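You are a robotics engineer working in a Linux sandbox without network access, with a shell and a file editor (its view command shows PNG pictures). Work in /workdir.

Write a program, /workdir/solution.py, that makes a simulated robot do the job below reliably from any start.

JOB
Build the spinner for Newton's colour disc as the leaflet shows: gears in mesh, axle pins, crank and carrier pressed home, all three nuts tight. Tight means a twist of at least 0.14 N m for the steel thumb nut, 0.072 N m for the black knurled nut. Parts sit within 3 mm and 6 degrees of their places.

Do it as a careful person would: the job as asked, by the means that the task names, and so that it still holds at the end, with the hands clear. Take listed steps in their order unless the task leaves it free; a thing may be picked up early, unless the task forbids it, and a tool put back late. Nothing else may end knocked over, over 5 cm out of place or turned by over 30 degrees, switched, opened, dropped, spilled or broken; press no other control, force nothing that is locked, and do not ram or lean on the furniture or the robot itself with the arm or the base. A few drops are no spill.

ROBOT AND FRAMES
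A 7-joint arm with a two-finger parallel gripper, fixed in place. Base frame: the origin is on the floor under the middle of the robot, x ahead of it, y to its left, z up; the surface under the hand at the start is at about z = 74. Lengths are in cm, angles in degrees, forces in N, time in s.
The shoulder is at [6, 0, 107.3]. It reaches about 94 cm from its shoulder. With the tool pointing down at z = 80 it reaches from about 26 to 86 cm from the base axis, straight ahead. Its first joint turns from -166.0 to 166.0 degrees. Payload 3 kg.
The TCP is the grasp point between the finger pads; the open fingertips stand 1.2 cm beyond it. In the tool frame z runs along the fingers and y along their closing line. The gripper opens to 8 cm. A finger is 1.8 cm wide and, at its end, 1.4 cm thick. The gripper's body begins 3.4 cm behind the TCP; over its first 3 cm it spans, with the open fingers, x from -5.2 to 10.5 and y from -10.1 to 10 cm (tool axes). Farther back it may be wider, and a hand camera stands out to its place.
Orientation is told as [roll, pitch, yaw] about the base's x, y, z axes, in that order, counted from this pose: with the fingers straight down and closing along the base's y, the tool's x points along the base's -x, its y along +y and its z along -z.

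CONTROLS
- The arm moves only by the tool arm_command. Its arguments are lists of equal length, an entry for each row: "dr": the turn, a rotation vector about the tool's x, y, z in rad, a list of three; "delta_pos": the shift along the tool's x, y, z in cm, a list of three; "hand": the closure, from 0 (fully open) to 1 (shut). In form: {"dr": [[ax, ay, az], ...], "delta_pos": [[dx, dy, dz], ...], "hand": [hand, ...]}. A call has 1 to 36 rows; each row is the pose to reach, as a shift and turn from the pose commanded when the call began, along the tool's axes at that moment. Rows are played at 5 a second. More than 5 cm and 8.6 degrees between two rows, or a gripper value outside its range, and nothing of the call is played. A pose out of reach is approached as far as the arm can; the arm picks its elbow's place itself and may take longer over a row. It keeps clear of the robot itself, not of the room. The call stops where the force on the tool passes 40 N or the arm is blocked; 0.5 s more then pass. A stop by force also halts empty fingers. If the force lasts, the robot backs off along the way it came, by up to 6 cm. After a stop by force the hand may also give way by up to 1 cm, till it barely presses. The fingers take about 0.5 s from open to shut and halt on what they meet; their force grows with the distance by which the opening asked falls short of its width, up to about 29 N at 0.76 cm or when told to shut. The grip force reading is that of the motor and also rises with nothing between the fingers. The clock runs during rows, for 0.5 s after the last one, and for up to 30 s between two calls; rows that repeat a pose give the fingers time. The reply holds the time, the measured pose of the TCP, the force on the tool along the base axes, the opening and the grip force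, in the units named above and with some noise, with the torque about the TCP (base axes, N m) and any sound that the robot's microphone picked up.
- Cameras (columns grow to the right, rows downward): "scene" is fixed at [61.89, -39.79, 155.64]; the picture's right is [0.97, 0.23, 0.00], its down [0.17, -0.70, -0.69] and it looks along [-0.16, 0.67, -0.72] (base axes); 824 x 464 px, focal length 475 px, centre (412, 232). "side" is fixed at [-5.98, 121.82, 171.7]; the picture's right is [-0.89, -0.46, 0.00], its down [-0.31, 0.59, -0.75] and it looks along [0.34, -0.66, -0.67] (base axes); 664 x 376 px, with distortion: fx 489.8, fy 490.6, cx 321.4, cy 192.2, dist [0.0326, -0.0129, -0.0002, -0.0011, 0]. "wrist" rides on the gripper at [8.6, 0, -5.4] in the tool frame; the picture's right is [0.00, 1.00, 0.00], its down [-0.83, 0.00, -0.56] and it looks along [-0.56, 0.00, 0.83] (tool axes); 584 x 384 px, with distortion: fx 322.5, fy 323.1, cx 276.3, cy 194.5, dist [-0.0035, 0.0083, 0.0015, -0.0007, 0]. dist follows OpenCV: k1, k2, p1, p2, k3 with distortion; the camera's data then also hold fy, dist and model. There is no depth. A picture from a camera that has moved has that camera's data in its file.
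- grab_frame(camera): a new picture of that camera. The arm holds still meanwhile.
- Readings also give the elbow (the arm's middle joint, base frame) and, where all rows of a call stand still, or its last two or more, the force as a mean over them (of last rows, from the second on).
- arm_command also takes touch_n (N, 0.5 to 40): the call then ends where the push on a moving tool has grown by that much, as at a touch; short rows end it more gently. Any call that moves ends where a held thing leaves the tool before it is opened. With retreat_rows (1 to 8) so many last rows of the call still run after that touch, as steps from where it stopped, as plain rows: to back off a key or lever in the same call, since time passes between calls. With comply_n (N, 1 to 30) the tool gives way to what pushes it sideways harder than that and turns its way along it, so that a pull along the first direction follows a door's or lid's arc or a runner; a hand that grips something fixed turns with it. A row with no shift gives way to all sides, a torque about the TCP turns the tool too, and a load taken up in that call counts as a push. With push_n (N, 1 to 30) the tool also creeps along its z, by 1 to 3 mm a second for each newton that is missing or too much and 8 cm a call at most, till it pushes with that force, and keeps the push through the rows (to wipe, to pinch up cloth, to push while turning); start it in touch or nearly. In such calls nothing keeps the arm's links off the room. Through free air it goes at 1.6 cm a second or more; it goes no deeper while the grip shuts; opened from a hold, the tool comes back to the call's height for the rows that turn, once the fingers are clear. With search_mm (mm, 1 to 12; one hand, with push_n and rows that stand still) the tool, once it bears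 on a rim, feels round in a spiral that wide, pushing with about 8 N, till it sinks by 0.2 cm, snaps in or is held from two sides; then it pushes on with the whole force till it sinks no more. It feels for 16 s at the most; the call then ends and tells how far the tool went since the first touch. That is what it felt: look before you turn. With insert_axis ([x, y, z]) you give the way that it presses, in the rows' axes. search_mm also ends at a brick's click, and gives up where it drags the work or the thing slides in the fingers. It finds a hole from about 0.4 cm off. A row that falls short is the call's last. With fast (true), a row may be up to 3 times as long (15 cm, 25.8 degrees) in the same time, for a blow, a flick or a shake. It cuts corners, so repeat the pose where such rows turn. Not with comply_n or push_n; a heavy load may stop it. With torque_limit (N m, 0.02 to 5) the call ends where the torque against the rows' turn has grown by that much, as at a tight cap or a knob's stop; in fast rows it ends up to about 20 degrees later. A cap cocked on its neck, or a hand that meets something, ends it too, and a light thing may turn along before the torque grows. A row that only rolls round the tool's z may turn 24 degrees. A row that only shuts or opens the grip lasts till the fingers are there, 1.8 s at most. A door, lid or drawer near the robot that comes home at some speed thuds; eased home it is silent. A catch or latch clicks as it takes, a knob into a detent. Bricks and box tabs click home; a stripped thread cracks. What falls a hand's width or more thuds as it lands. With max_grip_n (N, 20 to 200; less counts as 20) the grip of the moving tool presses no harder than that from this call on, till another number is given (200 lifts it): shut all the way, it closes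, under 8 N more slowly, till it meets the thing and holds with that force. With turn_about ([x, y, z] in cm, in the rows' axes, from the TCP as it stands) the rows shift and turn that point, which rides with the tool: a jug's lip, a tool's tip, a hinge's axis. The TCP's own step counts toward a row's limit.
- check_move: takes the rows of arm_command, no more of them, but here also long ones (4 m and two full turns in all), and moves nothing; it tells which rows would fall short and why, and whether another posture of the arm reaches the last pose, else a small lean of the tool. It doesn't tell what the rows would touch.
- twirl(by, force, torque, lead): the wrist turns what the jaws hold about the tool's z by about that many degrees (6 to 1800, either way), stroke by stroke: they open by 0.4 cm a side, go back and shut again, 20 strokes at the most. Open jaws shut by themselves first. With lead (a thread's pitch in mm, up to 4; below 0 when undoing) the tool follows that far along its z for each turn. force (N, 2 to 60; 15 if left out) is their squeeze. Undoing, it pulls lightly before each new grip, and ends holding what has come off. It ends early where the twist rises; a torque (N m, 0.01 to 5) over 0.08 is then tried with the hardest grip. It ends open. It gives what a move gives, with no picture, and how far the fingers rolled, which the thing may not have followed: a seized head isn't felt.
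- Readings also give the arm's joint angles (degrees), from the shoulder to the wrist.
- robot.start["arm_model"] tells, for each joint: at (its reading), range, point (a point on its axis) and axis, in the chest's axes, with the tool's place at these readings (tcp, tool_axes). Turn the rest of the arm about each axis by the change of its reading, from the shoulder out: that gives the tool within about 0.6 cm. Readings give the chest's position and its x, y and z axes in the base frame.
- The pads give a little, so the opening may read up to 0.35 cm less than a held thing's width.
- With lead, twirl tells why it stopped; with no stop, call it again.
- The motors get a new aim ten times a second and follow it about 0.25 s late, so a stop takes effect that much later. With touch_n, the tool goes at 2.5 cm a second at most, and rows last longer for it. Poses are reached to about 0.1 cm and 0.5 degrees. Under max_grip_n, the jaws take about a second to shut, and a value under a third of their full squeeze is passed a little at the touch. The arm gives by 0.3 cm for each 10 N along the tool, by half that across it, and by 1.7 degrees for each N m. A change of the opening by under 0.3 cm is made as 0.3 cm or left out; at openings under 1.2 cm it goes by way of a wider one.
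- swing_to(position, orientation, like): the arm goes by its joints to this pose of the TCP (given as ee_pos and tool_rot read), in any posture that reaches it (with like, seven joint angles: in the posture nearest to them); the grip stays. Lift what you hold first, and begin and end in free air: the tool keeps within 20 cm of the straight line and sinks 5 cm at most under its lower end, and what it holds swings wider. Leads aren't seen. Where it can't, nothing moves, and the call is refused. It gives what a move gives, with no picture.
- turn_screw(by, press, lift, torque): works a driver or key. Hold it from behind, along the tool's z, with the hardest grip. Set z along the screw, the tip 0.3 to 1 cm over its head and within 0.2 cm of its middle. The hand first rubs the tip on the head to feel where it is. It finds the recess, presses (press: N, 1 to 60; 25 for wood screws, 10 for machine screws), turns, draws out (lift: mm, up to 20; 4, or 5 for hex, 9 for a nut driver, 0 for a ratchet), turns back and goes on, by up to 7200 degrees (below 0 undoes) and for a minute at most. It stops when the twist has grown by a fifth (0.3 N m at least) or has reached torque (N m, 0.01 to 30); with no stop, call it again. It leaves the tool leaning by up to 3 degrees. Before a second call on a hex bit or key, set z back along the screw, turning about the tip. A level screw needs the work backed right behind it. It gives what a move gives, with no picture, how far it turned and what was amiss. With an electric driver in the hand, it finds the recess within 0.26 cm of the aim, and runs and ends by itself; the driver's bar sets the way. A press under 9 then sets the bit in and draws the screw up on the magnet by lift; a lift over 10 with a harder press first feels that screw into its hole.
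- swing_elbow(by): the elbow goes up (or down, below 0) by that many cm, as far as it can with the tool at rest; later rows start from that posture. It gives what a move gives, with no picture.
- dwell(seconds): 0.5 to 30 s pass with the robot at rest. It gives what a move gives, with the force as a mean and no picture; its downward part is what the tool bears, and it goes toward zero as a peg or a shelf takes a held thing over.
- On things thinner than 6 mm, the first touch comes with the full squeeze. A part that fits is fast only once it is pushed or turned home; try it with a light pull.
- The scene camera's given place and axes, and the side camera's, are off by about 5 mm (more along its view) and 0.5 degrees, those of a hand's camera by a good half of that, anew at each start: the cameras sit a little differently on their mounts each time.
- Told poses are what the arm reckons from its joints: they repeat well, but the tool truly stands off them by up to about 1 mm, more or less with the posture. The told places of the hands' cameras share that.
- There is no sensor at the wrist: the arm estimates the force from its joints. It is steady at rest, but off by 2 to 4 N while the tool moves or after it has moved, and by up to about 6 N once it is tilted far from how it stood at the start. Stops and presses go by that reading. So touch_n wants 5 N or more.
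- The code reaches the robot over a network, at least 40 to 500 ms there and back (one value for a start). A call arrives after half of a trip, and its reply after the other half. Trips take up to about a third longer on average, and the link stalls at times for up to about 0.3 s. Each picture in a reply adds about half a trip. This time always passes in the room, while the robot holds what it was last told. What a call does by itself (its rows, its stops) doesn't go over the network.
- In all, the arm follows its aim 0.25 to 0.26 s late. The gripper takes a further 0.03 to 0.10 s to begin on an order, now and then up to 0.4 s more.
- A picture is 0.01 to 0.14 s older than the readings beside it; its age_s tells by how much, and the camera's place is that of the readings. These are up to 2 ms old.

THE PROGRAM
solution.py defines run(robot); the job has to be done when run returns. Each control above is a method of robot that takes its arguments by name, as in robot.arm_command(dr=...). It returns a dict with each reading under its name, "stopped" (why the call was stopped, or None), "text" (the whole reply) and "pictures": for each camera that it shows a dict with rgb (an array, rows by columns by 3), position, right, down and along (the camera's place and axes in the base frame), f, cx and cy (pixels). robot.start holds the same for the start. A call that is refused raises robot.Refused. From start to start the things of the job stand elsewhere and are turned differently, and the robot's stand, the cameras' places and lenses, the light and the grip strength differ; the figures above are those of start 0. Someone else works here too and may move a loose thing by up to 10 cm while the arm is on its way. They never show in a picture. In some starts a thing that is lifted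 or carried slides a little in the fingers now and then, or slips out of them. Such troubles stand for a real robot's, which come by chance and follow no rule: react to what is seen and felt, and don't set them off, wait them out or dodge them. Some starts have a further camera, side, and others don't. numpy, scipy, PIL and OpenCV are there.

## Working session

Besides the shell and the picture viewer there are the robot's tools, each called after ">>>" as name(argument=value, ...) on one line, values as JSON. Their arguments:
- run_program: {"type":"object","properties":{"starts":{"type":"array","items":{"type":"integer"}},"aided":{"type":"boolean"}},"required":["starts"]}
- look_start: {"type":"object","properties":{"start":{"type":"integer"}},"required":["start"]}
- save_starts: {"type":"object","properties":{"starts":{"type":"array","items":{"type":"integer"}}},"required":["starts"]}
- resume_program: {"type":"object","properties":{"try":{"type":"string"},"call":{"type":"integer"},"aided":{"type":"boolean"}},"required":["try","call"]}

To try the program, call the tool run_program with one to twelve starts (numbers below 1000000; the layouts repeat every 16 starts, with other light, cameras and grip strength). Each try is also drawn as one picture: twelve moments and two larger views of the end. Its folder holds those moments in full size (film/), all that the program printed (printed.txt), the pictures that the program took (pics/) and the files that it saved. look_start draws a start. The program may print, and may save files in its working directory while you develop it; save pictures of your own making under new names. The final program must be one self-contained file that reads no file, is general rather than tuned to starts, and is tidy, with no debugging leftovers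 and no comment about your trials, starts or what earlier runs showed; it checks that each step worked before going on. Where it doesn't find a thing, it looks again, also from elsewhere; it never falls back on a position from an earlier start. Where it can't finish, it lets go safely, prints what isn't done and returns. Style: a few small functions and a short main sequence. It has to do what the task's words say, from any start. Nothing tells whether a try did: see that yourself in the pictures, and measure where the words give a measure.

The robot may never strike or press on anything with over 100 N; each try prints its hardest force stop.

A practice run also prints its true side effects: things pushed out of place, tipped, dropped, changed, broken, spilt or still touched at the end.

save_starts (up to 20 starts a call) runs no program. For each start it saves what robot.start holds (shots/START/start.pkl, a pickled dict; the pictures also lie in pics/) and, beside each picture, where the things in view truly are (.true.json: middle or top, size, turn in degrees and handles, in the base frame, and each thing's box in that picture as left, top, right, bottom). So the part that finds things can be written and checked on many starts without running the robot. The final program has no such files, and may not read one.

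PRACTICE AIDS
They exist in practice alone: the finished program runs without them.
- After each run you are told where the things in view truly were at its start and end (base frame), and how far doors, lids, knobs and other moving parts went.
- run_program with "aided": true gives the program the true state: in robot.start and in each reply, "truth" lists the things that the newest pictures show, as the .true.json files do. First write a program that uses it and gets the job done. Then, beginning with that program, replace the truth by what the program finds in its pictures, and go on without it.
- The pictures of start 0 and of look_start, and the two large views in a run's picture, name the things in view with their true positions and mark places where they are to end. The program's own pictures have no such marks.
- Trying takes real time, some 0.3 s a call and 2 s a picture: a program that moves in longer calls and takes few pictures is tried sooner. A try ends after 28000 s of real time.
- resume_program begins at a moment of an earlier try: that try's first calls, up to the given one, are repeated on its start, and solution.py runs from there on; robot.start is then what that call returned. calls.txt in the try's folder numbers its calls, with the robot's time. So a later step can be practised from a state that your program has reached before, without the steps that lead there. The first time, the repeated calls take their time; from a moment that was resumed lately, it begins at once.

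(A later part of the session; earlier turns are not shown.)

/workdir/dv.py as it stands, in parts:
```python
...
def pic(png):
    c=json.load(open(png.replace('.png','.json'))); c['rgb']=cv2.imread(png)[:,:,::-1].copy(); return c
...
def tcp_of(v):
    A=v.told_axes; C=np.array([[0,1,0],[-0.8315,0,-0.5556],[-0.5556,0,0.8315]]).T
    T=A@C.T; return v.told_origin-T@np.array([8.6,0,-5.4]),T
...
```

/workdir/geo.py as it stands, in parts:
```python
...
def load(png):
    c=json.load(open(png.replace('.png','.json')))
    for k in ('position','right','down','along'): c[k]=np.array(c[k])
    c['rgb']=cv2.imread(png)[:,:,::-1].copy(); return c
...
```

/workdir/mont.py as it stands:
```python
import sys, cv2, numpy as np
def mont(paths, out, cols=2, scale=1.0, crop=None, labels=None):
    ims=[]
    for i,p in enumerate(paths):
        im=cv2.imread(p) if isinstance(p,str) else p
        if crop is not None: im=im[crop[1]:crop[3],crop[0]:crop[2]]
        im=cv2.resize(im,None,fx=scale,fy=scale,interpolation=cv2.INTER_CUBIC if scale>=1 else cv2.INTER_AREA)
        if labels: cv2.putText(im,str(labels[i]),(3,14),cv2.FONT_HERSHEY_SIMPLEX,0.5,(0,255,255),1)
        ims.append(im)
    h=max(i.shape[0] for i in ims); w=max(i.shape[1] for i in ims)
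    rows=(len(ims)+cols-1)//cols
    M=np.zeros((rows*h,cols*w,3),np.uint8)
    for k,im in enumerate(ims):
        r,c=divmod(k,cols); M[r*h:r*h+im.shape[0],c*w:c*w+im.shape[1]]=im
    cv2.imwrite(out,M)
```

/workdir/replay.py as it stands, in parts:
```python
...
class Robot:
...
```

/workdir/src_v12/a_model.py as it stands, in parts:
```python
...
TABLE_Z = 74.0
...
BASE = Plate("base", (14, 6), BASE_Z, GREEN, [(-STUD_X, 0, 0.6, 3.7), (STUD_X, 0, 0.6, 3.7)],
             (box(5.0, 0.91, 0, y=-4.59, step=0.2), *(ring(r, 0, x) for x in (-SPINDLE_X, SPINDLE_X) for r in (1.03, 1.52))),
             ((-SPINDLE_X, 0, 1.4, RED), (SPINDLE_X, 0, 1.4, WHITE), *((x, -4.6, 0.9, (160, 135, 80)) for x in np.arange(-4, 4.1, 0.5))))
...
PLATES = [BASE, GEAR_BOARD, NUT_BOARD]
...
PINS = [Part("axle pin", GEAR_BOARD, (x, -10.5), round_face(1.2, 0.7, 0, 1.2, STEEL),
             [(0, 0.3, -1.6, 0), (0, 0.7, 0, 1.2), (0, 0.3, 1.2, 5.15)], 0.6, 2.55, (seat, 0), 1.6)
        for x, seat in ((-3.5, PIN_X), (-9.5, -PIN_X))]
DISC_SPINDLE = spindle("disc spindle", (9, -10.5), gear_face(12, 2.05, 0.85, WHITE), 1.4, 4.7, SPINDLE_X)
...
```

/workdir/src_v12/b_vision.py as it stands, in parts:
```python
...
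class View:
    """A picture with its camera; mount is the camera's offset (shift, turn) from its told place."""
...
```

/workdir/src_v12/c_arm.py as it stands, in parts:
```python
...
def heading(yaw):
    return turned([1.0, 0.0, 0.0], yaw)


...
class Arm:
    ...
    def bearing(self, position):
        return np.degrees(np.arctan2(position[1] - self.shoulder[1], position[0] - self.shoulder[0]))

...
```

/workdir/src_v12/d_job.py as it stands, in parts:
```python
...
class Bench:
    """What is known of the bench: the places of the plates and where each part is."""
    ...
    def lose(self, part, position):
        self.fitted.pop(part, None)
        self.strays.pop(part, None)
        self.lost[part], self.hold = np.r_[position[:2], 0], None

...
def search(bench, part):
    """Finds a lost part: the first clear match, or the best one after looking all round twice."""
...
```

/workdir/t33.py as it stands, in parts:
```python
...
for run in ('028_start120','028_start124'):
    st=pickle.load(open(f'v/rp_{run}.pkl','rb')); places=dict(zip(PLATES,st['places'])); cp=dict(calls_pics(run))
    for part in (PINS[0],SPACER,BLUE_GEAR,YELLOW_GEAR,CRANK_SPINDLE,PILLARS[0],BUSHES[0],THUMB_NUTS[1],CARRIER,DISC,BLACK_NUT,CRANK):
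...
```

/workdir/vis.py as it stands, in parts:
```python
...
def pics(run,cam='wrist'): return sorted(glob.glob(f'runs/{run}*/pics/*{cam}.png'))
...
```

```bash
cd /workdir; cmp solution.py solution_050.py && echo same; ls runs/050_start173 runs/050_start173/pics | head -100; cat replay.py
```

```text
same
runs/050_start173:
calls.txt
film
film.png
pics
printed.txt
solution.py

runs/050_start173/pics:
000_scene.json
000_scene.png
000_side.json
000_side.png
000_wrist.json
000_wrist.png
002_wrist.json
002_wrist.png
005_wrist.json
005_wrist.png
007_wrist.json
007_wrist.png
010_wrist.json
010_wrist.png
012_wrist.json
012_wrist.png
015_wrist.json
015_wrist.png
017_wrist.json
017_wrist.png
020_wrist.json
020_wrist.png
022_wrist.json
022_wrist.png
025_wrist.json
025_wrist.png
028_wrist.json
028_wrist.png
030_wrist.json
030_wrist.png
033_wrist.json
033_wrist.png
035_wrist.json
035_wrist.png
038_wrist.json
038_wrist.png
040_wrist.json
040_wrist.png
043_wrist.json
043_wrist.png
045_wrist.json
045_wrist.png
048_wrist.json
048_wrist.png
051_wrist.json
051_wrist.png
053_wrist.json
053_wrist.png
055_wrist.json
055_wrist.png
072_wrist.json
072_wrist.png
075_wrist.json
075_wrist.png
094_wrist.json
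094_wrist.png
097_wrist.json
097_wrist.png
099_wrist.json
099_wrist.png
102_wrist.json
102_wrist.png
104_wrist.json
104_wrist.png
108_wrist.json
108_wrist.png
110_wrist.json
110_wrist.png
113_wrist.json
113_wrist.png
116_wrist.json
116_wrist.png
118_wrist.json
118_wrist.png
121_wrist.json
121_wrist.png
123_wrist.json
123_wrist.png
125_wrist.json
125_wrist.png
128_wrist.json
128_wrist.png
130_wrist.json
130_wrist.png
132_wrist.json
132_wrist.png
135_wrist.json
135_wrist.png
137_wrist.json
137_wrist.png
139_wrist.json
"""dev: replays the pictures of a run through the present src, with a kinematic arm. replay.py RUN [last picture]"""
import sys,pickle,time
from dv import *
import dv
Ro=Rotation
class Stop(Exception): pass
class Robot:
    class Refused(Exception): pass
    def __init__(s,run,last=10**9):
        d=glob.glob(f'/workdir/runs/{run}*')[0]; n=int(d.split('start')[-1])
        s.start=dict(pickle.load(open(f'/workdir/shots/{n}/start.pkl','rb')))
        s.p=np.array(s.start['ee_pos'],float); s.A=Ro.from_euler('xyz',s.start['tool_rot'],degrees=True).as_matrix()@FINGERS_DOWN; s.op=8.; s.pics=calls_pics(run); s.k=0; s.last=last
    def rep(s,stopped=None,text=''):
        return {'ee_pos':s.p.tolist(),'tool_rot':Ro.from_matrix(s.A@FINGERS_DOWN).as_euler('xyz',degrees=True).tolist(),'wrist_force':[0,0,0],'wrist_torque':[0,0,0],'opening':s.op,'stopped':stopped,'text':text,'time_s':0,'joint angles':[]}
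    def arm_command(s,dr,delta_pos,hand,**o):
        s.p=s.p+s.A@np.array(delta_pos[-1]); s.A=s.A@Ro.from_rotvec(dr[-1]).as_matrix(); s.op=max(8*(1-hand[-1]),0.75)
        return s.rep()
    def check_move(s,**o): return {'text':'every row is in reach'}
    def grab_frame(s,camera):
        if s.k>=len(s.pics) or s.pics[s.k][0]>s.last: raise Stop
        c,f=s.pics[s.k]; s.k+=1; p=pic(f); tcp,T=tcp_of(View(p)); off=np.linalg.norm(tcp-s.p)
        print(f'[#{c} {f.split("/")[-1][:3]}'+(f' OFF {off:.1f}' if off>0.7 else '')+']',end=' ')
        return {'pictures':{'wrist':p}}
dv.SAID=lambda arm:''
def replay(run,last=10**9):
    bench=Bench(Robot(run,last))
    try:
        survey(bench); calibrate(bench); take_stock(bench)
    except (Stop,Trouble,Mishap) as e: print('END',repr(e))
    return bench
if __name__=='__main__':
    b=replay(sys.argv[1],*map(int,sys.argv[2:])); pickle.dump(dict(mount=b.arm.mount,places=[b.places[p] for p in PLATES]),open(f'/workdir/v/rp_{sys.argv[1]}.pkl','wb'))
```

View /workdir/runs/050_start173/film.png

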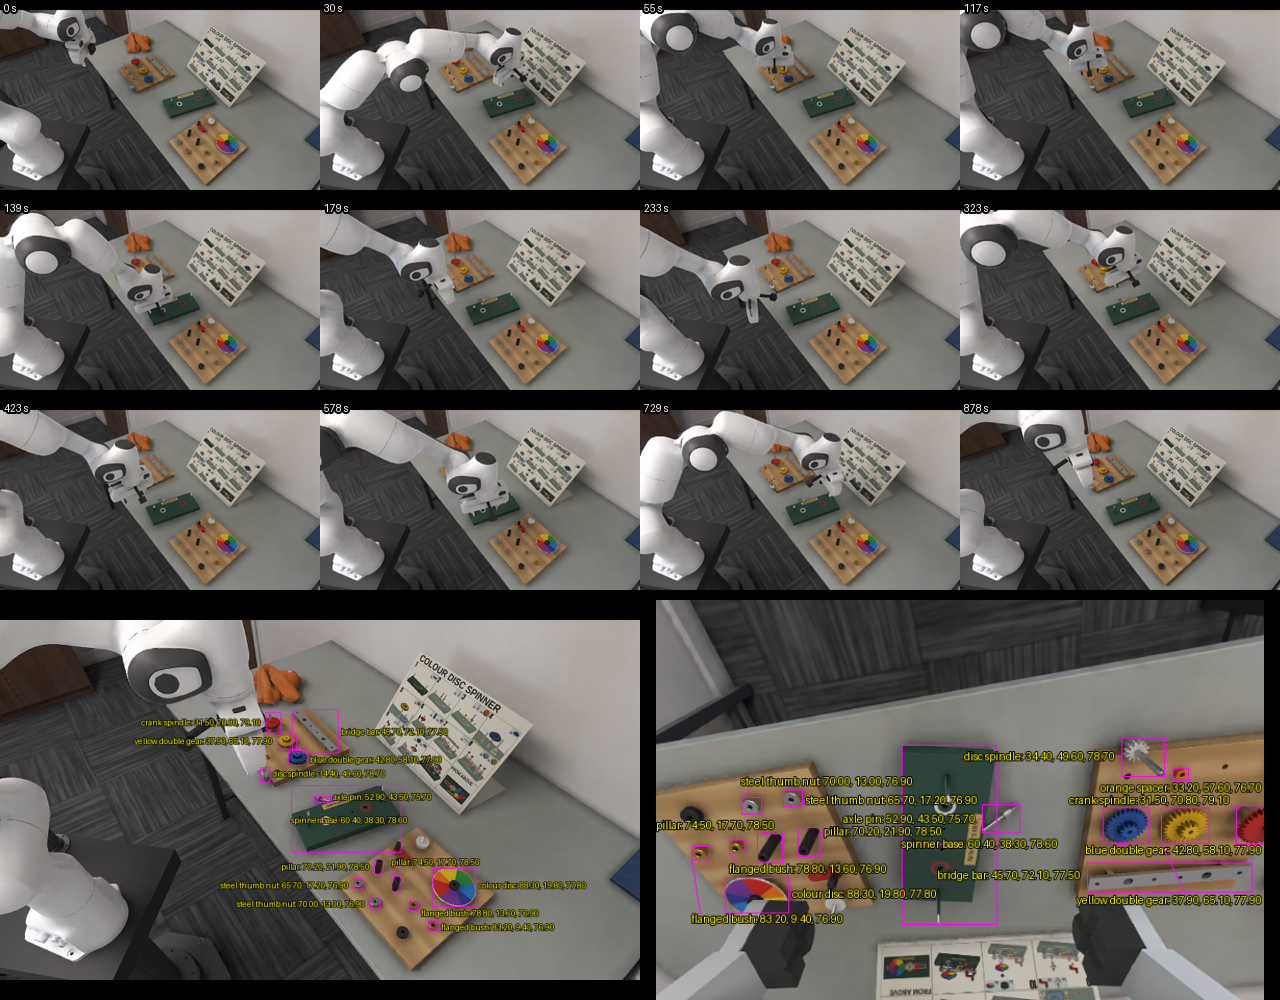

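>>> save_starts(starts=[173])

```text
shots/173: start.pkl, pics/000_scene.true.json, pics/000_wrist.true.json, pics/000_side.true.json
```

```bash
cd /workdir; cat dv.py; cat src/b_vision.py; sed -n 32,171p src/a_model.py; sed -n 260,314p src/a_model.py
```

```text
"""dev: loads the model + vision code"""
import json,glob,cv2,numpy as np,pickle
src=''.join(open(f'/workdir/src/{n}.py').read() for n in ('a_model','b_vision','c_arm','d_job'))
def LOG(*a): print(*a)
def TRUTH(*a): return ""
exec(compile(src,'sol','exec'),globals())
np.set_printoptions(precision=2,suppress=True,linewidth=200)
from mont import mont
def pic(png):
    c=json.load(open(png.replace('.png','.json'))); c['rgb']=cv2.imread(png)[:,:,::-1].copy(); return c
def P(run,n,cam='wrist'): return glob.glob(f'/workdir/runs/{run}*/pics/{int(n):03d}_{cam}.png')[0]
def state(run,call=None):
    fs=sorted(glob.glob(f'/workdir/runs/{run}*/state_*.pkl'))
    return pickle.load(open(fs[0] if call is None else [f for f in fs if int(f[-8:-4])==call][0],'rb'))
def V(run,n,mount=None):
    return View(pic(P(run,n)),state(run)['arm']['mount'] if mount is None else mount)
def tcp_of(v):
    A=v.told_axes; C=np.array([[0,1,0],[-0.8315,0,-0.5556],[-0.5556,0,0.8315]]).T
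    T=A@C.T; return v.told_origin-T@np.array([8.6,0,-5.4]),T
def draw(v,items,scale=2,gain=1.0):
    im=cv2.resize(np.clip(v.image[:,:,::-1]*gain,0,255).astype(np.uint8),None,fx=scale,fy=scale,interpolation=cv2.INTER_CUBIC)
    for pts,col in items:
        for u in v.pixels(pts):
            cv2.circle(im,(int(round((u[0]+.5)*scale-.5)),int(round((u[1]+.5)*scale-.5))),1,col,-1)
    return im
def PC(run, call):
    """the picture taken at the last grab_frame up to this call"""
    d=glob.glob(f'/workdir/runs/{run}*')[0]
    g=[int(l.split()[0]) for l in open(d+'/calls.txt') if l.split()[-1]=='grab_frame']
    fs=sorted(glob.glob(d+'/pics/*_wrist.png'), key=lambda f:int(f.split('/')[-1].split('_')[0]))[1:]
    return [f for c,f in zip(g,fs) if c<=call][-1]
def VC(run, call):
    return View(pic(PC(run,call)), state(run)['arm']['mount'])
def crop(im, c, h, scale):
    x,y=int(c[0]),int(c[1]); im=cv2.copyMakeBorder(im,h,h,h,h,cv2.BORDER_CONSTANT)
    return cv2.resize(im[y:y+2*h,x:x+2*h],None,fx=scale,fy=scale,interpolation=cv2.INTER_CUBIC)
def wview(f, mount, opening):
    v=View(pic(f),mount); tcp,T=tcp_of(v)
    corners=[np.array(list(itertools.product(*finger.T))) for finger in hand_boxes(opening)[:2]]
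    return v.behind([tcp+(p*[1,s,1])@T.T for p in corners for s in (-1,1)])
def calls_pics(run):
    d=glob.glob(f'/workdir/runs/{run}*')[0]
    g=[int(l.split()[0]) for l in open(d+'/calls.txt') if l.split()[-1]=='grab_frame']
    fs=sorted(glob.glob(d+'/pics/*_wrist.png'), key=lambda f:int(f.split('/')[-1].split('_')[0]))[1:]
    return list(zip(g,fs))
def shots_of(run,a,b,p,n=2,h=4.5,size=280):
    """crops of the nearest pictures of a point between two calls"""
    m=state(run)['arm']['mount']; out=[]
    for c,f in calls_pics(run):
        if a<=c<=b:
            v=wview(f,m,8.0); u=v.pixels([p])[0]
            if v.sees(u[None],25)[0]: out.append((np.linalg.norm(v.origin-p),c,v,u))
    ims=[]
    for d,c,v,u in sorted(out,key=lambda t:t[0])[:n]:
        r=int(h*322/d); im=crop(np.clip(v.image[:,:,::-1]*1.2,0,255).astype(np.uint8),u,r,size/2/r); cv2.putText(im,f'{run[-2:]} #{c}',(3,14),0,0.5,(255,255,255)); ims.append(cv2.resize(im,(size,size)))
    return ims


# ---------------------------------------------------------------- seeing

def balanced(image):
    """The picture without its colour cast, which is taken from its greyer half."""
    rgb = image[::4, ::4].reshape(-1, 3)
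    rgb = rgb[(rgb.min(1) > 45) & (rgb.max(1) < 250)]
    if len(rgb) < 100:
        return image
    ratios = rgb / rgb.mean(1, keepdims=True)
    greys = ratios[np.ptp(ratios, axis=1) < 0.25]
    return image / np.median(greys, axis=0) if len(greys) > 100 else image


class View:
    """A picture with its camera; mount is the camera's offset (shift, turn) from its told place."""

    def __init__(self, picture, mount=np.zeros(6)):
        self.image = balanced(picture["rgb"].astype(np.float32))
        self.lens = np.array([[picture["f"], 0, picture["cx"]], [0, picture.get("fy", picture["f"]), picture["cy"]], [0, 0, 1]])
        self.dist = np.array(picture.get("dist", np.zeros(5)), float)
        self.told_axes = Rotation.from_matrix(np.array([picture[k] for k in ("right", "down", "along")]).T).as_matrix()
        self.told_origin = np.array(picture["position"], float)
        self.clear = np.ones(self.image.shape[:2], np.uint8)
        self.set_mount(mount)

    def behind(self, bodies):
        """The same view, without what these convex bodies hide."""
        view = copy.copy(self)
        view.clear = self.clear.copy()
        for points in bodies:
            hull = cv2.convexHull(self.pixels(points).astype(np.int32))
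            cv2.fillConvexPoly(view.clear, hull, 0)
            cv2.polylines(view.clear, [hull], True, 0, 7)
        return view

    def set_mount(self, mount):
        self.axes = self.told_axes @ Rotation.from_rotvec(mount[3:6]).as_matrix()
        self.origin = self.told_origin + self.told_axes @ mount[:3]

    def pixels(self, points):
        q = (np.asarray(points, float) - self.origin) @ self.axes
        x, y = (np.clip(q[..., k] / np.maximum(q[..., 2], 1e-3), -2, 2) for k in (0, 1))
        k1, k2, p1, p2 = self.dist[:4]
        r = np.minimum(x * x + y * y, 2)
        gain = 1 + k1 * r + k2 * r * r
        x, y = x * gain + 2 * p1 * x * y + p2 * (r + 2 * x * x), y * gain + p1 * (r + 2 * y * y) + 2 * p2 * x * y
        return np.stack([x, y], -1) * np.diag(self.lens)[:2] + self.lens[:2, 2]

    def sees(self, pixels, margin=1.0):
        size = np.array(self.image.shape[1::-1])
        column, row = np.moveaxis(np.clip(pixels, 0, size - 1).astype(int), -1, 0)
        return np.all((pixels > margin) & (pixels < size - 1 - margin), axis=-1) & (self.clear[row, column] > 0)

    def outline(self, face, place, z):
        return face.seen_from(turned(self.origin - [*place[:2], z], -place[2]))

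    def share(self, outline, place, z):
        """How much of an outline is in sight."""
        return self.sees(self.pixels(at(place, outline[:, :3], z))).mean()

    def colours(self, pixels):
        return cv2.remap(self.image, pixels.astype(np.float32), None, cv2.INTER_LINEAR, borderMode=cv2.BORDER_REPLICATE)

    def from_above(self, centre, z, half, step):
        """The level plane at height z round a centre, as a picture with columns along x and rows along y."""
        ticks = np.arange(-round(half / step), round(half / step) + 1) * step
        x, y = np.meshgrid(centre[0] + ticks, centre[1] + ticks)
        pixels = self.pixels(np.stack([x, y, z + 0 * x], -1))
        return self.colours(pixels), self.sees(pixels), ticks


def tints(rgb):
    """Brightness and two colour contrasts, with strong colours toned down."""
    r, g, b = np.moveaxis(np.log(np.asarray(rgb, np.float32) + 12), -1, 0)
    return np.stack([0.25 * (r + g + b), np.tanh(4 * (r - g)), np.tanh(3 * (g - b))], -1)


def plate_sketch(plate, patches, step):
    """A plate with patches of colour (x, y, radius, colour) and a margin of table, as seen from above."""
    x, y = np.meshgrid(*[np.arange(-round((h + 2) / step), round((h + 2) / step) + 1) * step for h in plate.half])
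    sketch = np.where(((abs(x) < plate.half[0]) & (abs(y) < plate.half[1]))[..., None], plate.colour, GREY)
    for px, py, radius, colour in patches:
        sketch[np.hypot(x - px, y - py) < radius] = colour
    return cv2.GaussianBlur(tints(sketch), (0, 0), 1.0)


def spot_plate(view, plate, patches, centre, half, yaws=range(0, 360, 5), step=0.6):
    """The rough place of a plate in a view, and how well it matches (0 to 1)."""
    top, seen, _ = view.from_above(centre, plate.z, half, step / 2)
    top[~seen] = np.median(view.image, axis=(0, 1))
    top = cv2.GaussianBlur(tints(top), (0, 0), 1.5)[::2, ::2]
    sketch, middle = plate_sketch(plate, patches, step), (len(top) - 1) / 2
    best = (np.r_[centre[:2], 0], 0.0)
    for yaw in yaws:
        level = cv2.warpAffine(top, cv2.getRotationMatrix2D((middle, middle), float(yaw), 1), top.shape[:2])
        _, score, _, corner = cv2.minMaxLoc(cv2.matchTemplate(level, sketch, cv2.TM_CCOEFF_NORMED))
        if score > best[1]:
            offset = (corner + (np.array(sketch.shape[1::-1]) - 1) / 2 - middle) * step
            best = (np.r_[centre[:2] + turned(offset, yaw), yaw], score)
    return best


def stamp(points, weights, step):
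    """Weighted points (x, y) as a filter kernel."""
    half = int(np.abs(points).max() / step) + 2
    kernel = np.zeros((2 * half + 1, 2 * half + 1), np.float32)
    cells = np.rint(points / step).astype(int) + half
    np.add.at(kernel, (cells[:, 1], cells[:, 0]), weights / len(points))
    return kernel


def edge_field(top, blur):
    """For each cell the doubled direction of its colour edge as a vector, of length 1 at a clear edge."""
    soft = cv2.GaussianBlur(np.log(top + 15), (0, 0), max(blur, 0.9))
    gx, gy = (cv2.Sobel(soft, cv2.CV_32F, *order) / 8 for order in ((1, 0), (0, 1)))
    power = (gx * gx + gy * gy).sum(-1) + 0.04 ** 2
    return (gy * gy - gx * gx).sum(-1) / power, -2 * (gx * gy).sum(-1) / power


def face_scores(view, face, z, centre, half, step, yaws, least_share):
    """For each turn, how well a face matches in each cell round a centre, when its part stands at height z.

    What is hidden of the face does not count against it as long as some share of it is in sight."""
    level = z + face.z
    top, seen, _ = view.from_above(centre, level, half, step)
    seen = seen.astype(np.float32)
    field = [part * seen for part in edge_field(top, face.blur / step)]
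    likeness = np.exp(-((tints(top) - tints(face.colour)) ** 2 * np.float32([1.2, 2.5, 2.5])).sum(-1)) * seen

    def flat(points, yaw):
        """Where points of the face appear in the level plane, from its centre."""
        rays = at((*centre[:2], yaw), points, z) - view.origin
        return (view.origin + rays * (level - view.origin[2]) / rays[:, 2:])[:, :2] - centre[:2]

    def mean(points, *terms):
        """For each cell, the mean over the points in sight round it of some pictures, each with its weights."""
        share, *sums = (cv2.filter2D(image, -1, stamp(points, weights, step)) for image, weights in ((seen, 1.0), *terms))
        return sum(sums) / np.maximum(share, least_share)

    def along(outline, yaw):
        """For each cell, how well edges run along an outline that is centred there."""
        points = flat(outline[:, :3], yaw)
        dx, dy = (flat(outline[:, :3] + 0.01 * outline[:, 3:], yaw) - points).T
        return mean(points, *zip(field, (np.cos(2 * np.arctan2(dy, dx)), np.sin(2 * np.arctan2(dy, dx)))))

    def score(yaw):
        edges = along(view.outline(face, (*centre[:2], yaw), z), yaw) - (0 if face.gaps is None else np.maximum(along(face.gaps, yaw), 0))
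        return edges * np.sqrt(np.clip(mean(flat(face.skin[:, :3], yaw), (likeness, 1.0)), 0, 1))
    return np.array([score(yaw) for yaw in yaws], np.float32)


def match_face(views, face, z, centre, reach, yaws):
    """The place within reach of a centre at which a face matches best in some views, and its score."""
    half = reach + np.abs(face.outline[:, :2]).max() + 2
    pixel = np.linalg.norm(views[0].origin - [*centre[:2], z + face.z]) / views[0].lens[0, 0]
    step = min(max(pixel, half / 170, reach / 35), face.grain)
    scores = sum(face_scores(view, face, z, centre, half, step, yaws, 0.75 if isinstance(face, Pose) else 0.4) for view in views) / len(views)
    ticks = (np.arange(scores.shape[1]) - scores.shape[1] // 2) * step
    scores[:, np.hypot(*np.meshgrid(ticks, ticks)) > reach] = -1
    turn, row, column = np.unravel_index(scores.argmax(), scores.shape)
    return np.array([centre[0] + ticks[column], centre[1] + ticks[row], yaws[turn]]), float(scores[turn, row, column])


def nearest_edges(view, outline, place, z, window):
    """For each outline point: the strongest edge across it within a window of pixels, the normal, and if there is one."""
    points = at(place, outline[:, :3], z)
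    pixels = view.pixels(points)
    along = view.pixels(points + 0.01 * turned(outline[:, 3:], place[2])) - pixels
    along /= np.linalg.norm(along, axis=1, keepdims=True) + 1e-12
    across = np.c_[along[:, 1], -along[:, 0]]
    offsets = np.arange(-window - 2, window + 2.01, 0.25)
    grid = pixels[:, None] + across[:, None] * offsets[None, :, None]
    profile = sum(view.colours(grid + k * along[:, None]) for k in (-0.7, 0, 0.7)) / 3
    slope = 4 * np.linalg.norm(ndimage.gaussian_filter1d(profile, 2.5, axis=1, order=1), axis=2)[:, 7:-7]
    peak, rows = slope[:, 1:-1].argmax(1) + 1, np.arange(len(points))
    before, here, after = (slope[rows, peak + k] for k in (-1, 0, 1))
    shift = offsets[7:-7][peak] + 0.25 * np.clip((before - after) / np.minimum(2 * (before - 2 * here + after), -1e-6), -1, 1)
    good = (here >= np.maximum(before, after)) & (here > 3) & view.sees(pixels, window + 2)
    return pixels + across * shift[:, None], across, good


def misfit(view, outline, place, z, edges):
    pixels, across, good = edges
    return ((view.pixels(at(place, outline[:, :3], z)) - pixels) * across).sum(1)[good]


def fit_outline(view, outline, place, z, windows=(2, 1.5)):
    """A place refined on the edges of an outline, and the share of what is in sight of it that lies on edges."""
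    place = np.array(place, float)
    for window in windows:
        edges, start = nearest_edges(view, outline, place, z, window), place
        place = least_squares(lambda p: np.r_[misfit(view, outline, p, z, edges), (p - start) * [1, 1, 0.2]],
                              start, loss="cauchy", f_scale=window / 4).x
    hits = np.sum(abs(misfit(view, outline, place, z, edges)) < 0.8)
    return place, float(hits / len(outline) / max(view.share(outline, place, z), 0.2))


def yaws_of(face, yaw, spread):
    """The turns to try for a face: those within a spread of the expected one that look different."""
    spread = min(spread, face.period / 2)
    return yaw + np.linspace(-spread, spread, 1 + 2 * int(spread / (3.5 if face.period == 30 else 1.5)))


def find_face(view, face, z, place, reach, spread=15):
    """The exact place of a face near an expected one, and its score."""
    found, score = match_face([view], face, z, place, reach, yaws_of(face, place[2], spread))
    return fit_outline(view, view.outline(face, found, z), found, z)[0], score


def find_rise(view, face, z, place, rises, spread):
    """How much higher than expected a face stands over its place; with its exact place there, and its score."""
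    tries = [(*match_face([view], face, z + rise, place, 0.16, yaws_of(face, place[2], spread)), rise) for rise in rises]
    found, score, rise = max(tries, key=lambda t: t[1] - 0.03 * abs(t[2]))
    found = fit_outline(view, view.outline(face, found, z + rise), found, z + rise)[0]
    sight = np.r_[found[:2], z + rise + face.z] - view.origin
    back = (found - place)[:2] @ sight[:2] / (sight[:2] @ sight[:2])
    return rise - back * sight[2], found - [*(back * sight[:2]), 0], score


def find_plate(view, plate, place, reach, turn):
    """The exact place of a plate within a reach and a turn of an expected one, and the share of its outline found."""
    if reach:
        place = match_face([view], plate.face, plate.z, place, reach, place[2] + np.arange(-turn, turn + 0.1, 0.5))[0]
    return fit_outline(view, plate.face.outline, place, plate.z, (3, 2, 1.5))


def fit_mount(views, place):
    """The hand camera's offset and the base's place that agree best with views of the bare base."""
    outline, guess = BASE.face.outline, np.r_[np.zeros(6), place]
    edges = [nearest_edges(v, outline, find_plate(v, BASE, place, 1.5, 3)[0], BASE_Z, 1.5) for v in views]

    def errors(values, scale):
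        for view in views:
            view.set_mount(values[:6])
        pixels = np.concatenate([misfit(v, outline, values[6:], BASE_Z, e) for v, e in zip(views, edges)])
        return np.r_[scale * np.arctan(pixels / scale), values[:3] / 0.5, values[3:6] / 0.005]
    for scale in (10, 1.5, 0.4):
        fit = least_squares(errors, guess, x_scale="jac", args=(scale,))
        guess = fit.x
    return guess[:6], guess[6:], float(np.median(abs(fit.fun)))

# ---------------------------------------------------------------- shapes of the kit

def turned(points, yaw):
    """Points (x, y or x, y, z) turned about the vertical."""
    out = np.array(points, float)
    c, s = np.cos(np.radians(yaw)), np.sin(np.radians(yaw))
    out[..., :2] = out[..., :2] @ np.array([[c, s], [-s, c]])
    return out


def at(place, points, z=0.0):
    """Points (x, y, z) of a thing's own frame in the base frame."""
    return turned(points, place[2]) + [place[0], place[1], z]


def wrap(angle, period=360.0):
    return (angle + period / 2) % period - period / 2


def ring(radius, z, x=0.0, y=0.0):
    """An outline is an array of rows: a point and the direction of the edge there."""
    a = np.linspace(0, 2 * np.pi, int(np.clip(50 * radius, 16, 90)), endpoint=False)
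    return np.c_[x + radius * np.cos(a), y + radius * np.sin(a), z + 0 * a, -np.sin(a), np.cos(a), 0 * a]


def line(start, end, step=0.3):
    start, way = np.array(start, float), np.subtract(end, start)
    count = max(2, int(np.linalg.norm(way) / step))
    points = start + way * (np.arange(count)[:, None] + 0.5) / count
    return np.c_[points, np.tile(way / np.linalg.norm(way), (count, 1))]


def box(half_x, half_y, z, y=0.0, step=0.3):
    corners = [(-half_x, y - half_y, z), (half_x, y - half_y, z), (half_x, y + half_y, z), (-half_x, y + half_y, z)]
    return np.vstack([line(corners[k - 1], corners[k], step) for k in range(4)])


def teeth(count, z):
    """The flanks of a gear's teeth, with a tooth along x."""
    pitch = 0.1 * count
    foot = 0.175 if count > 20 else 0.135
    flanks = np.vstack([line((pitch + r0, side * w0, z), (pitch + r1, side * w1, z), 0.1) for side in (-1, 1)
                        for r0, w0, r1, w1 in ((-0.2, foot, 0.0, 0.13), (0.0, 0.13, 0.14, 0.07))])
    return np.vstack([np.c_[turned(flanks[:, :3], a), turned(flanks[:, 3:], a)] for a in np.arange(count) * 360 / count])


GREY, WOOD, GREEN = (130, 132, 130), (155, 120, 85), (38, 60, 50)
BLACK, STEEL, WHITE, BRASS = (38, 37, 40), (115, 115, 118), (175, 172, 170), (135, 105, 40)
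RED, ORANGE, YELLOW, BLUE, MOTLEY = (145, 40, 36), (190, 98, 36), (165, 130, 30), (34, 60, 115), (90, 80, 90)
STUD_X, SPINDLE_X, PIN_X = 11.0, 6.06, 2.02


@dataclass
class Face:
    """What a thing shows from above."""
    z: float
    outline: np.ndarray
    skin: np.ndarray            # points that show its colour
    colour: tuple
    period: float = 0.0         # the turn after which it repeats
    skirt: np.ndarray = None    # the lower rim of its wall
    bore: float = 0.0
    gaps = None                 # lines along which it has no edge
    blur = 0.0                  # the size of details that are to be overlooked
    grain = 0.15                # the largest cells in which its own details still show

    def seen_from(self, eye):
        """The outline, with the side of the lower rim that faces an eye in the thing's own frame."""
        if self.skirt is None:
            return self.outline
        rim = self.skirt[:, :2]
        return np.vstack([self.outline, self.skirt[((eye[:2] - rim) * rim).sum(1) > 0]])


def round_face(z, radius, bore, wall, colour):
    outline = np.vstack([ring(radius, z), ring(bore, z)]) if bore else ring(radius, z)
    return Face(z, outline, ring((radius + max(bore, 0.3)) / 2, z), colour, 0, ring(radius, z - wall) if wall else None, bore)


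def gear_face(count, z, wall, colour):
    return Face(z, teeth(count, z), ring(0.1 * count - 0.45, z), colour, 360 / count, teeth(count, z - wall) if wall else None)


def bridge_face(z):
    holes = [ring(r, z, side * x) for side in (-1, 1) for x, r in ((PIN_X, 0.32), (SPINDLE_X, 0.63), (STUD_X, 0.33))]
    skin = np.vstack([line((-12, y, z), (12, y, z), 1.0) for y in (-1, 1)])
    return Face(z, np.vstack([box(12.3, 1.4, z)] + holes), skin, STEEL, 180)


def crank_face(z):
    nose = ring(0.88, z)
    sides = [line((-3.6, y, z), (0, y, z), 0.2) for y in (-0.88, 0.88)]
    return Face(z, np.vstack([nose[nose[:, 0] > 0]] + sides), line((-2.2, 0, z), (0.5, 0, z)), RED, 360, ring(0.88, 0))


def disc_face(z):
    hub = round_face(z, 1.15, 0.3, 0, BLACK)
    return Face(z, np.vstack([hub.outline, ring(4.9, z - 0.87)]), hub.skin, BLACK)


@dataclass(eq=False)
class Plate:
    """A board or the base."""
    name: str
    half: tuple         # half its length and width
    z: float            # its top in the base frame
    colour: tuple
    handles: list       # the studs or pegs (x, y, width, height of the TCP) by which it can be slid
    marks: tuple = ()   # outlines printed on it
    patches: tuple = ()  # and their colours (x, y, radius, colour)

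    @property
    def face(self):
        skin = box(self.half[0] - 0.6, self.half[1] - 0.3, 0, step=1.0)
        return Face(0, np.vstack([box(*self.half, 0, step=0.5), *self.marks]), skin, self.colour)

    @property
    def top(self):
        """Points all over its top and along its edge."""
        x, y = np.meshgrid(*[np.linspace(-h, h, int(2 * h) + 1) for h in self.half])
        return np.vstack([np.c_[x.ravel(), y.ravel(), 0 * x.ravel()], box(*self.half, 0)[:, :3]])

    def margin(self, place, points):
        """How far inside the edge of the plate at a place the outermost of some points (x, y) is."""
        return (self.half - abs(turned(points - place[:2], -place[2]))).min()

    def gap(self, place, points):
        """The least distance of points (x, y) from the plate at a place; 0 where one is over it."""
        return np.linalg.norm(np.maximum(abs(turned(points - place[:2], -place[2])) - self.half, 0), axis=-1).min()


BASE = Plate("base", (14, 6), BASE_Z, GREEN, [(-STUD_X, 0, 0.6, 3.7), (STUD_X, 0, 0.6, 3.7)],
             (box(5.0, 0.91, 0, y=-4.59, step=0.2), *(ring(r, 0, x) for x in (-SPINDLE_X, SPINDLE_X) for r in (1.03, 1.52))),
             ((-SPINDLE_X, 0, 1.4, RED), (SPINDLE_X, 0, 1.4, WHITE), *((x, -4.6, 0.9, (160, 135, 80)) for x in np.arange(-4, 4.1, 0.5))))
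GEAR_BOARD = Plate("gear board", (13, 14), BOARD_Z, WOOD, [(0, -2, 2.4, 1.45)])
NUT_BOARD = Plate("nut board", (12.5, 14), BOARD_Z, WOOD, [(-3, -4, 0.5, 1.45)])
PLATES = [BASE, GEAR_BOARD, NUT_BOARD]
STUDS = [(-STUD_X, 0.3, 0, 6.6), (STUD_X, 0.3, 0, 6.6)]


class Pose:
    """The face of a part that is spun about its axis and tipped over towards x; its origin is on the floor, under the first grip."""

    def __init__(self, part, tip, grips, spin=0, grip_x=0):
        self.part, self.tip, self.colour = part, tip, part.face.colour
        self.axes = Rotation.from_euler("zy", [spin, tip], degrees=True).as_matrix()
        self.grips = np.array([(grip_x, 0, z) for z in grips])
        self.width = 2 * max(r for x, r, low, top in part.bulk if x == grip_x and low <= grips[0] <= top) if tip else part.width
        self.lift = -((part.body - self.grips[0]) @ self.axes[2]).min()
        self.z = self.lift if tip else part.face.z - part.bottom
        self.by_face = tip < 30 and part not in (*PINS, *MATES)
        self.period = 360 if tip % 180 else part.face.period * self.by_face
        self.blur = 0.28 * (part in (BLUE_GEAR, YELLOW_GEAR))
        self.grain = 0.07 if self.by_face and part is DISC_SPINDLE else Face.grain
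        faint = part in (DISC_SPINDLE, *MATES, BRIDGE) or tip == 90 and part.top < 1.5
        self.full = 0.74 if faint else 1.0      # teeth, long edges and short walls never match in full
        self.outline = self.seen_from(np.array([0, 1, 100]))
        x, radius, bottom, top = max(part.bulk, key=lambda cylinder: cylinder[1])
        wall = np.vstack([ring(0.8 * radius, z)[:, :3] for z in np.linspace(bottom, top, 5)[1:-1]])
        self.skin = self.laid(part.face.skin if self.by_face else wall[wall[:, :2] @ self.axes[2, :2] > -0.01] + [x, 0, 0])
        beyond = [line((0, y, end + 0.4 * way), (0, y, end + 2.4 * way), 0.2)
                  for y in (-0.25, 0.25) for end, way in ((part.bottom, -1), (part.top, 1))]
        self.gaps = self.laid(np.vstack(beyond)) if part.bottom < 0 and not self.by_face else None

    def laid(self, rows):
        """Points or outline rows of the upright part, in this pose."""
        points = (rows[..., :3] - self.grips[0]) @ self.axes.T + self.lift * UP
        return np.c_[points, rows[:, 3:] @ self.axes.T] if rows.shape[-1] > 3 else points

    def seen_from(self, eye):
        """The walls and rims that an eye sees; on a shaft it is the edges of the gleam that show, on a gear the pitch circle."""
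        part, sight = self.part, (eye - self.z * UP) @ self.axes
        if self.by_face:
            return self.laid(part.face.seen_from(sight))
        sight /= np.linalg.norm(sight)
        across = np.cross(UP, sight) / np.linalg.norm(sight[:2])
        bulk = [(x, min(radius, 2.8), bottom, top) for x, radius, bottom, top in part.bulk]
        rows = [ring(part.face.bore, part.top if sight[2] > 0 else part.bottom)] if part.face.bore and abs(sight[2]) > 0.3 else []
        for x, radius, bottom, top in bulk:
            aside = across * radius * (0.6 if radius < 0.5 else 1)
            rows += [line([x, 0, bottom] + side * aside, [x, 0, top] + side * aside, 0.15) for side in (-1, 1)]
            for rim, facing in ((ring(radius, bottom, x), sight[2] < 0), (ring(radius, top, x), sight[2] > 0)):
                rows.append(rim[facing | (np.cross(rim[:, 3:], UP) @ sight > 0)][::2])
        rows = np.vstack(rows)
        xs, ys, zs = np.moveaxis(rows[:, None, :3] + np.linspace(0.1, 6, 30)[:, None] * sight, -1, 0)
        hidden = [(np.hypot(xs - x, ys) < radius) & (bottom < zs) & (zs < top) for x, radius, bottom, top in bulk if radius > 0.5]
        return self.laid(rows[~np.any(hidden, axis=(0, 2))])


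def solids(bulk, place, z):
    """For each cylinder of a thing at its place, points on its rims, wall and top."""
    return [np.vstack([at(place, ring(r, height, x)[::3, :3], z)
                       for r, height in [(radius / 2, top)] + [(radius, h) for h in np.linspace(bottom, top, 6)]])
            for x, radius, bottom, top in bulk]
```

```bash
cd /workdir; python3 replay.py 050_start173 2>&1 | cut -c1-260 | tail -24; grep -n "" runs/050_start173/calls.txt | sed -n 75,112p | cut -d: -f2 | tr '\n' ';'
```

```text
  stock thumb nut 0.8630276918411255
  stock black nut 0.8725045919418335
[#24 030]     gear board [-0.21  0.23 -0.24] 0.86 of 0.73
  stock axle pin 0.5697630047798157
  stock axle pin 0.5670386552810669
  stock disc spindle 0.00668810959905386
[#26 033]     gear board [-0.03 -0.11  0.02] 0.87 of 0.62
  disc spindle seen [-0.05  0.21 15.05] 0.03 yaw 42
[#28 035]     gear board [ 0.08  0.11 -0.13] 0.85 of 0.34
  disc spindle seen [-0.34 -0.09 10.82] 0.02 yaw 132
[#30 038]     gear board [-0.07 -0.09  0.12] 0.94 of 0.62
  at home? 0.02726931683719158
[#32 040]   SEARCH disc spindle [37.56 52.82] 0 74.0 [34.41 49.6   0.  ] 0.5657835183916865
[#34 043] [#36 045] [#38 048]     gear board [-0.06 -0.01 -0.04] 0.70 of 0.40
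    gear board [0.06 0.01 0.05] 0.91 of 0.62
    gear board [ 0.01  0.06 -0.02] 0.96 of 0.25
    examine [34.41 49.6   4.5 ] | 0: +0.00 0.70 | 100: +0.00 0.17 | 62: +2.20 0.11 | 80: +0.00 0.14 | 120: +0.00 0.16 
[#40 051]   disc spindle seen [ 0.03 -0.08 -2.51] 0.55 yaw 49
  stock spacer 0.9046913385391235
  stock blue gear 0.1718960404396057
[#42 053]     gear board [ 0.03 -0.03 -0.  ] 0.99 of 0.73
  blue gear seen [-0.   -0.03  0.01] 0.56 yaw 44
  stock yellow gear 0.30944135785102844
  stock crank spindle 0.2522966265678406
75 170.9 s arm_command;76 173.3 s arm_command;77 173.4 s grab_frame;78 178.9 s arm_command;79 179.1 s grab_frame;80 186.4 s arm_command;81 186.6 s grab_frame;82 191.1 s arm_command;83 191.3 s grab_frame;84 195.8 s arm_command;85 196.0 s grab_frame;86 220.9 s arm_command;87 223.6 s arm_command;88 223.8 s grab_frame;89 228.3 s arm_command;90 228.4 s grab_frame;91 232.8 s arm_command;92 233.0 s grab_frame;93 253.7 s arm_command;94 253.8 s grab_frame;95 259.9 s arm_command;96 260.1 s grab_frame;97 267.3 s arm_command;98 267.4 s grab_frame;99 272.0 s arm_command;100 272.1 s grab_frame;101 276.5 s arm_command;102 276.6 s grab_frame;103 301.6 s arm_command;104 301.8 s grab_frame;105 308.9 s arm_command;106 309.1 s grab_frame;107 315.4 s arm_command;108 315.6 s grab_frame;109 323.1 s arm_command;110 323.2 s grab_frame;111 332.8 s arm_command;112 332.9 s grab_frame;
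```

```bash
cd /workdir; cat > t40.py <<'E'
from replay import *
import dv
run='050_start173'; st=pickle.load(open(f'v/rp_{run}.pkl','rb'))
R=Robot(run); b=Bench(R); b.arm.mount=st['mount']; b.places=dict(zip(PLATES,st['places'])); print(b.places[BASE])
b.places[BASE]=np.array([60.4,38.3,b.places[BASE][2]+3]); b.strays[DISC_SPINDLE]=(np.array([34.41,49.6,4.5]),TABLE_Z+1.7)
R.k=[c for c,f in R.pics].index(77); tcp,T=tcp_of(View(pic(R.pics[R.k][1]))); print(tcp)
last=tcp+4*heading(b.arm.bearing(tcp)); b.lose(PINS[0],last); print('last',last)
try: search(b,PINS[0])
except Exception as e: print(repr(e))
pickle.dump(dict(mount=b.arm.mount,places=[b.places[p] for p in PLATES],last=last),open('v/173.pkl','wb'))
E
time python3 t40.py 2>&1 | grep -v "^    base\|^    gear board\|^    nut board" | sed 's/    base.*//; s/    gear board.*//' | cut -c1-220
```

```text
Still running in the background as job /tmp/bash_jobs.1000/8ae326263f5a (pid 4057).
```

```bash
cat /tmp/bash_jobs.1000/8ae326263f5a/stdout /tmp/bash_jobs.1000/8ae326263f5a/stderr; nproc
```

```text
[ 69.11  44.04 209.07]
[49.34 39.88 94.12]
last [52.28 42.59 94.12]
[#77 094]   SEARCH axle pin [52.28 42.59] 96 74.0 [ 54.83  43.79 345.  ] 0.4065752327442169
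[#79 097 OFF 23.8] [#81 099 OFF 30.4] [#83 102 OFF 30.4] 
    examine [56.63 42.71 13.5 ] | 0: +0.00 0.07 | 96: +0.00 0.19 | 55: +0.00 0.25 | 75: +1.80 0.26 | 115: +0.90 0.20 | 133: +0.00 0.24 
  SEARCH axle pin [52.28 42.59] 96 76.45 [58.28 43.79 22.5 ] 0.4020799398422241
[#85 104 OFF 32.5] [#88 108 OFF 32.4] [#90 110 OFF 32.4] 
    examine [ 56.34  47.22 240.  ] | 0: +2.70 0.02 | 96: +0.00 0.13 | 55: +2.20 0.12 | 75: +1.80 0.11 | 115: +0.45 0.10 | 133: +2.20 0.11 
[#92 113 OFF 7.9]   SEARCH axle pin [39.77 31.08] 96 74.0 [30.02 35.28 45.  ] 0.4046201705932617
[#94 116 OFF 10.2] [#96 118 OFF 25.2] [#98 121 OFF 32.7]     examine [ 31.46  38.9  304.5 ] | 0: +0.00 0.01 | 96: +0.00 0.08 
  SEARCH axle pin [39.77 31.08] 0 74.0 [36.62 19.38  0.  ] 0.3819800913333893
[#100 123 OFF 37.3]   SEARCH axle pin [36.06 47.67] 96 74.0 [ 47.01  41.37 270.  ] 0.45985618233680725
[#102 125 OFF 29.7] [#104 128 OFF 14.9] [#106 130 OFF 19.2] 
    examine [49.26 45.26  0.  ] | 0: +4.05 0.18 | 96: +0.00 0.04 | 55: +2.20 0.12 | 75: +2.20 0.08 | 115: +2.70 0.04 | 133: +4.05 0.15 
  SEARCH axle pin [36.06 47.67] 96 74.0 [ 48.66  49.47 232.5 ] 0.4289928078651428
[#108 132 OFF 10.6] [#110 135 OFF 12.0] [#112 137 OFF 15.9] 
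    examine [ 49.8   46.38 129.  ] | 0: +0.00 0.03 | 96: +0.00 0.09 | 55: +3.15 0.08 | 75: +2.70 0.06 | 115: +0.00 0.06 | 133: +3.15 0.09 
[#114 139 OFF 12.7]   SEARCH axle pin [55.99 26.  ] 96 74.0 [56.29 28.1  45.  ] 0.34746164083480835
[#116 142 OFF 22.1]   SEARCH axle pin [48.57 59.18] 96 74.0 [42.12 49.88 52.5 ] 0.34212160110473633
[#119 146 OFF 16.8]   SEARCH axle pin [68.5  37.51] 96 76.45 [ 74.8   30.31 180.  ] 0.48819971084594727
[#121 148 OFF 22.1] [#123 150 OFF 22.1] [#125 153 OFF 29.6]     nut board [-0.51  1.68  2.22] 0.33 of 0.15
    examine [ 72.18  30.21 247.5 ] | 0: +0.00 0.00 | 96: +0.00 0.07 | 55: +0.45 0.04 | 75: +0.00 0.06 | 115: +0.45 0.07 | 133: +0.00 0.04 
  SEARCH axle pin [68.5  37.51] 96 74.0 [76.3  39.46 37.5 ] 0.3269760310649872
[#127 155 OFF 36.1]   SEARCH axle pin [64.79 54.1 ] 96 74.0 [60.29 41.5  30.  ] 0.11650790274143219
[#129 157 OFF 27.3]   SEARCH axle pin [52.28 42.59] 96 74.0 [50.33 41.69 52.5 ] 0.4556170701980591
[#131 159 OFF 24.9] [#134 163 OFF 25.0] [#136 165 OFF 25.0] 
    examine [ 52.76  42.52 310.5 ] | 0: +0.00 0.06 | 96: +0.00 0.19 | 55: +0.00 0.28 | 75: +0.90 0.25 | 115: +0.00 0.26 | 133: +0.00 0.20 
  SEARCH axle pin [52.28 42.59] 96 74.0 [ 51.68  56.54 247.5 ] 0.44990548491477966
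[#138 167 OFF 36.3] [#140 170 OFF 16.0] [#143 173 OFF 26.4] 
    examine [51.11 58.37 54.  ] | 0: +0.00 0.03 | 96: +0.00 0.09 | 55: +1.35 0.08 | 75: +0.00 0.09 | 115: +1.35 0.09 | 133: +2.70 0.09 
[#145 175 OFF 8.1]   SEARCH axle pin [39.77 31.08] 96 74.0 [ 30.62  39.18 120.  ] 0.32094594836235046
[#147 177 OFF 8.5] [#150 181 OFF 6.0] [#152 183 OFF 6.1]     examine [ 29.11  37.21 130.5 ] | 0: +0.00 0.08 | 96: +0.00 0.17 
  SEARCH axle pin [39.77 31.08] 0 74.0 [26.87 27.03  0.  ] 0.26821407675743103
[#154 185 OFF 13.0] [#156 188 OFF 30.6] [#159 191 OFF 28.2]     examine [ 27.4   30.25 301.5 ] | 0: +3.15 0.09 | 96: +3.60 0.13 
[#161 193 OFF 34.4]   SEARCH axle pin [36.06 47.67] 96 74.0 [ 45.06  45.57 105.  ] 0.4374751150608063
[#163 195 OFF 32.8] [#166 199 OFF 33.0] [#168 201 OFF 32.9]     examine [ 49.05  44.81 285.  ] | 0: +0.00 0.07 | 96: +0.00 0.13 | 55: +2.20 0.15 | 75: +2.20 0.12 | 115: +1.80 0.13 | 133: +1.80 0.12 
  SEARCH axle pin [36.06 47.67] 96 76.45 [ 39.21  54.87 277.5 ] 0.4493843615055084
[#170 203 OFF 43.7] [#172 206 OFF 12.3] [#174 208 OFF 37.1] 
    examine [ 37.41  52.32 150.  ] | 0: +2.20 0.01 | 96: +2.20 0.09 | 55: +0.45 0.09 | 75: +1.80 0.13 | 115: +0.00 0.11 | 133: +1.80 0.08 
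[#176 210 OFF 18.7]   SEARCH axle pin [55.99 26.  ] 96 74.0 [ 60.79  18.05 262.5 ] 0.3420197069644928
[#178 212 OFF 21.6] [#180 214 OFF 21.6] [#183 218 OFF 23.1]     nut board [-0.05 -0.07  0.14] 0.71 of 0.14
    examine [ 61.05  18.74 256.5 ] | 0: +0.00 0.07 | 96: +0.00 0.14 | 55: +2.70 0.11 | 75: +0.00 0.12 | 115: +3.15 0.10 | 133: +1.80 0.13 
  SEARCH axle pin [55.99 26.  ] 96 74.0 [ 67.84  25.85 247.5 ] 0.32483091950416565
[#185 220 OFF 15.1] [#187 222 OFF 15.1] [#189 225 OFF 21.5]     nut board [-0.56  0.44 -0.1 ] 0.50 of 0.11
    examine [68.04 27.37  0.  ] | 0: +0.00 0.05 | 96: +0.00 0.07 | 55: +1.80 0.09 | 75: +1.35 0.08 | 115: +3.60 0.07 | 133: +3.15 0.07 
[#192 228 OFF 17.9]   SEARCH axle pin [48.57 59.18] 96 74.0 [ 58.17  49.73 165.  ] 0.006313773803412914
[#194 230 OFF 11.7]   SEARCH axle pin [68.5  37.51] 96 74.0 [ 75.25  44.41 292.5 ] 0.349663108587265
[#196 232 OFF 5.4] [#199 236 OFF 22.9] [#201 238 OFF 23.0] 
    examine [ 76.02  43.1  109.5 ] | 0: +0.00 0.03 | 96: +0.00 0.08 | 55: +0.00 0.08 | 75: +0.00 0.08 | 115: +0.45 0.08 | 133: +0.00 0.08 
  SEARCH axle pin [68.5  37.51] 96 76.45 [76.75 36.31 30.  ] 0.38071680068969727
[#203 240 OFF 29.8] [#206 244 OFF 36.2] Stop()

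real	11m45.828s
user	11m11.264s
sys	0m1.310s
2
```

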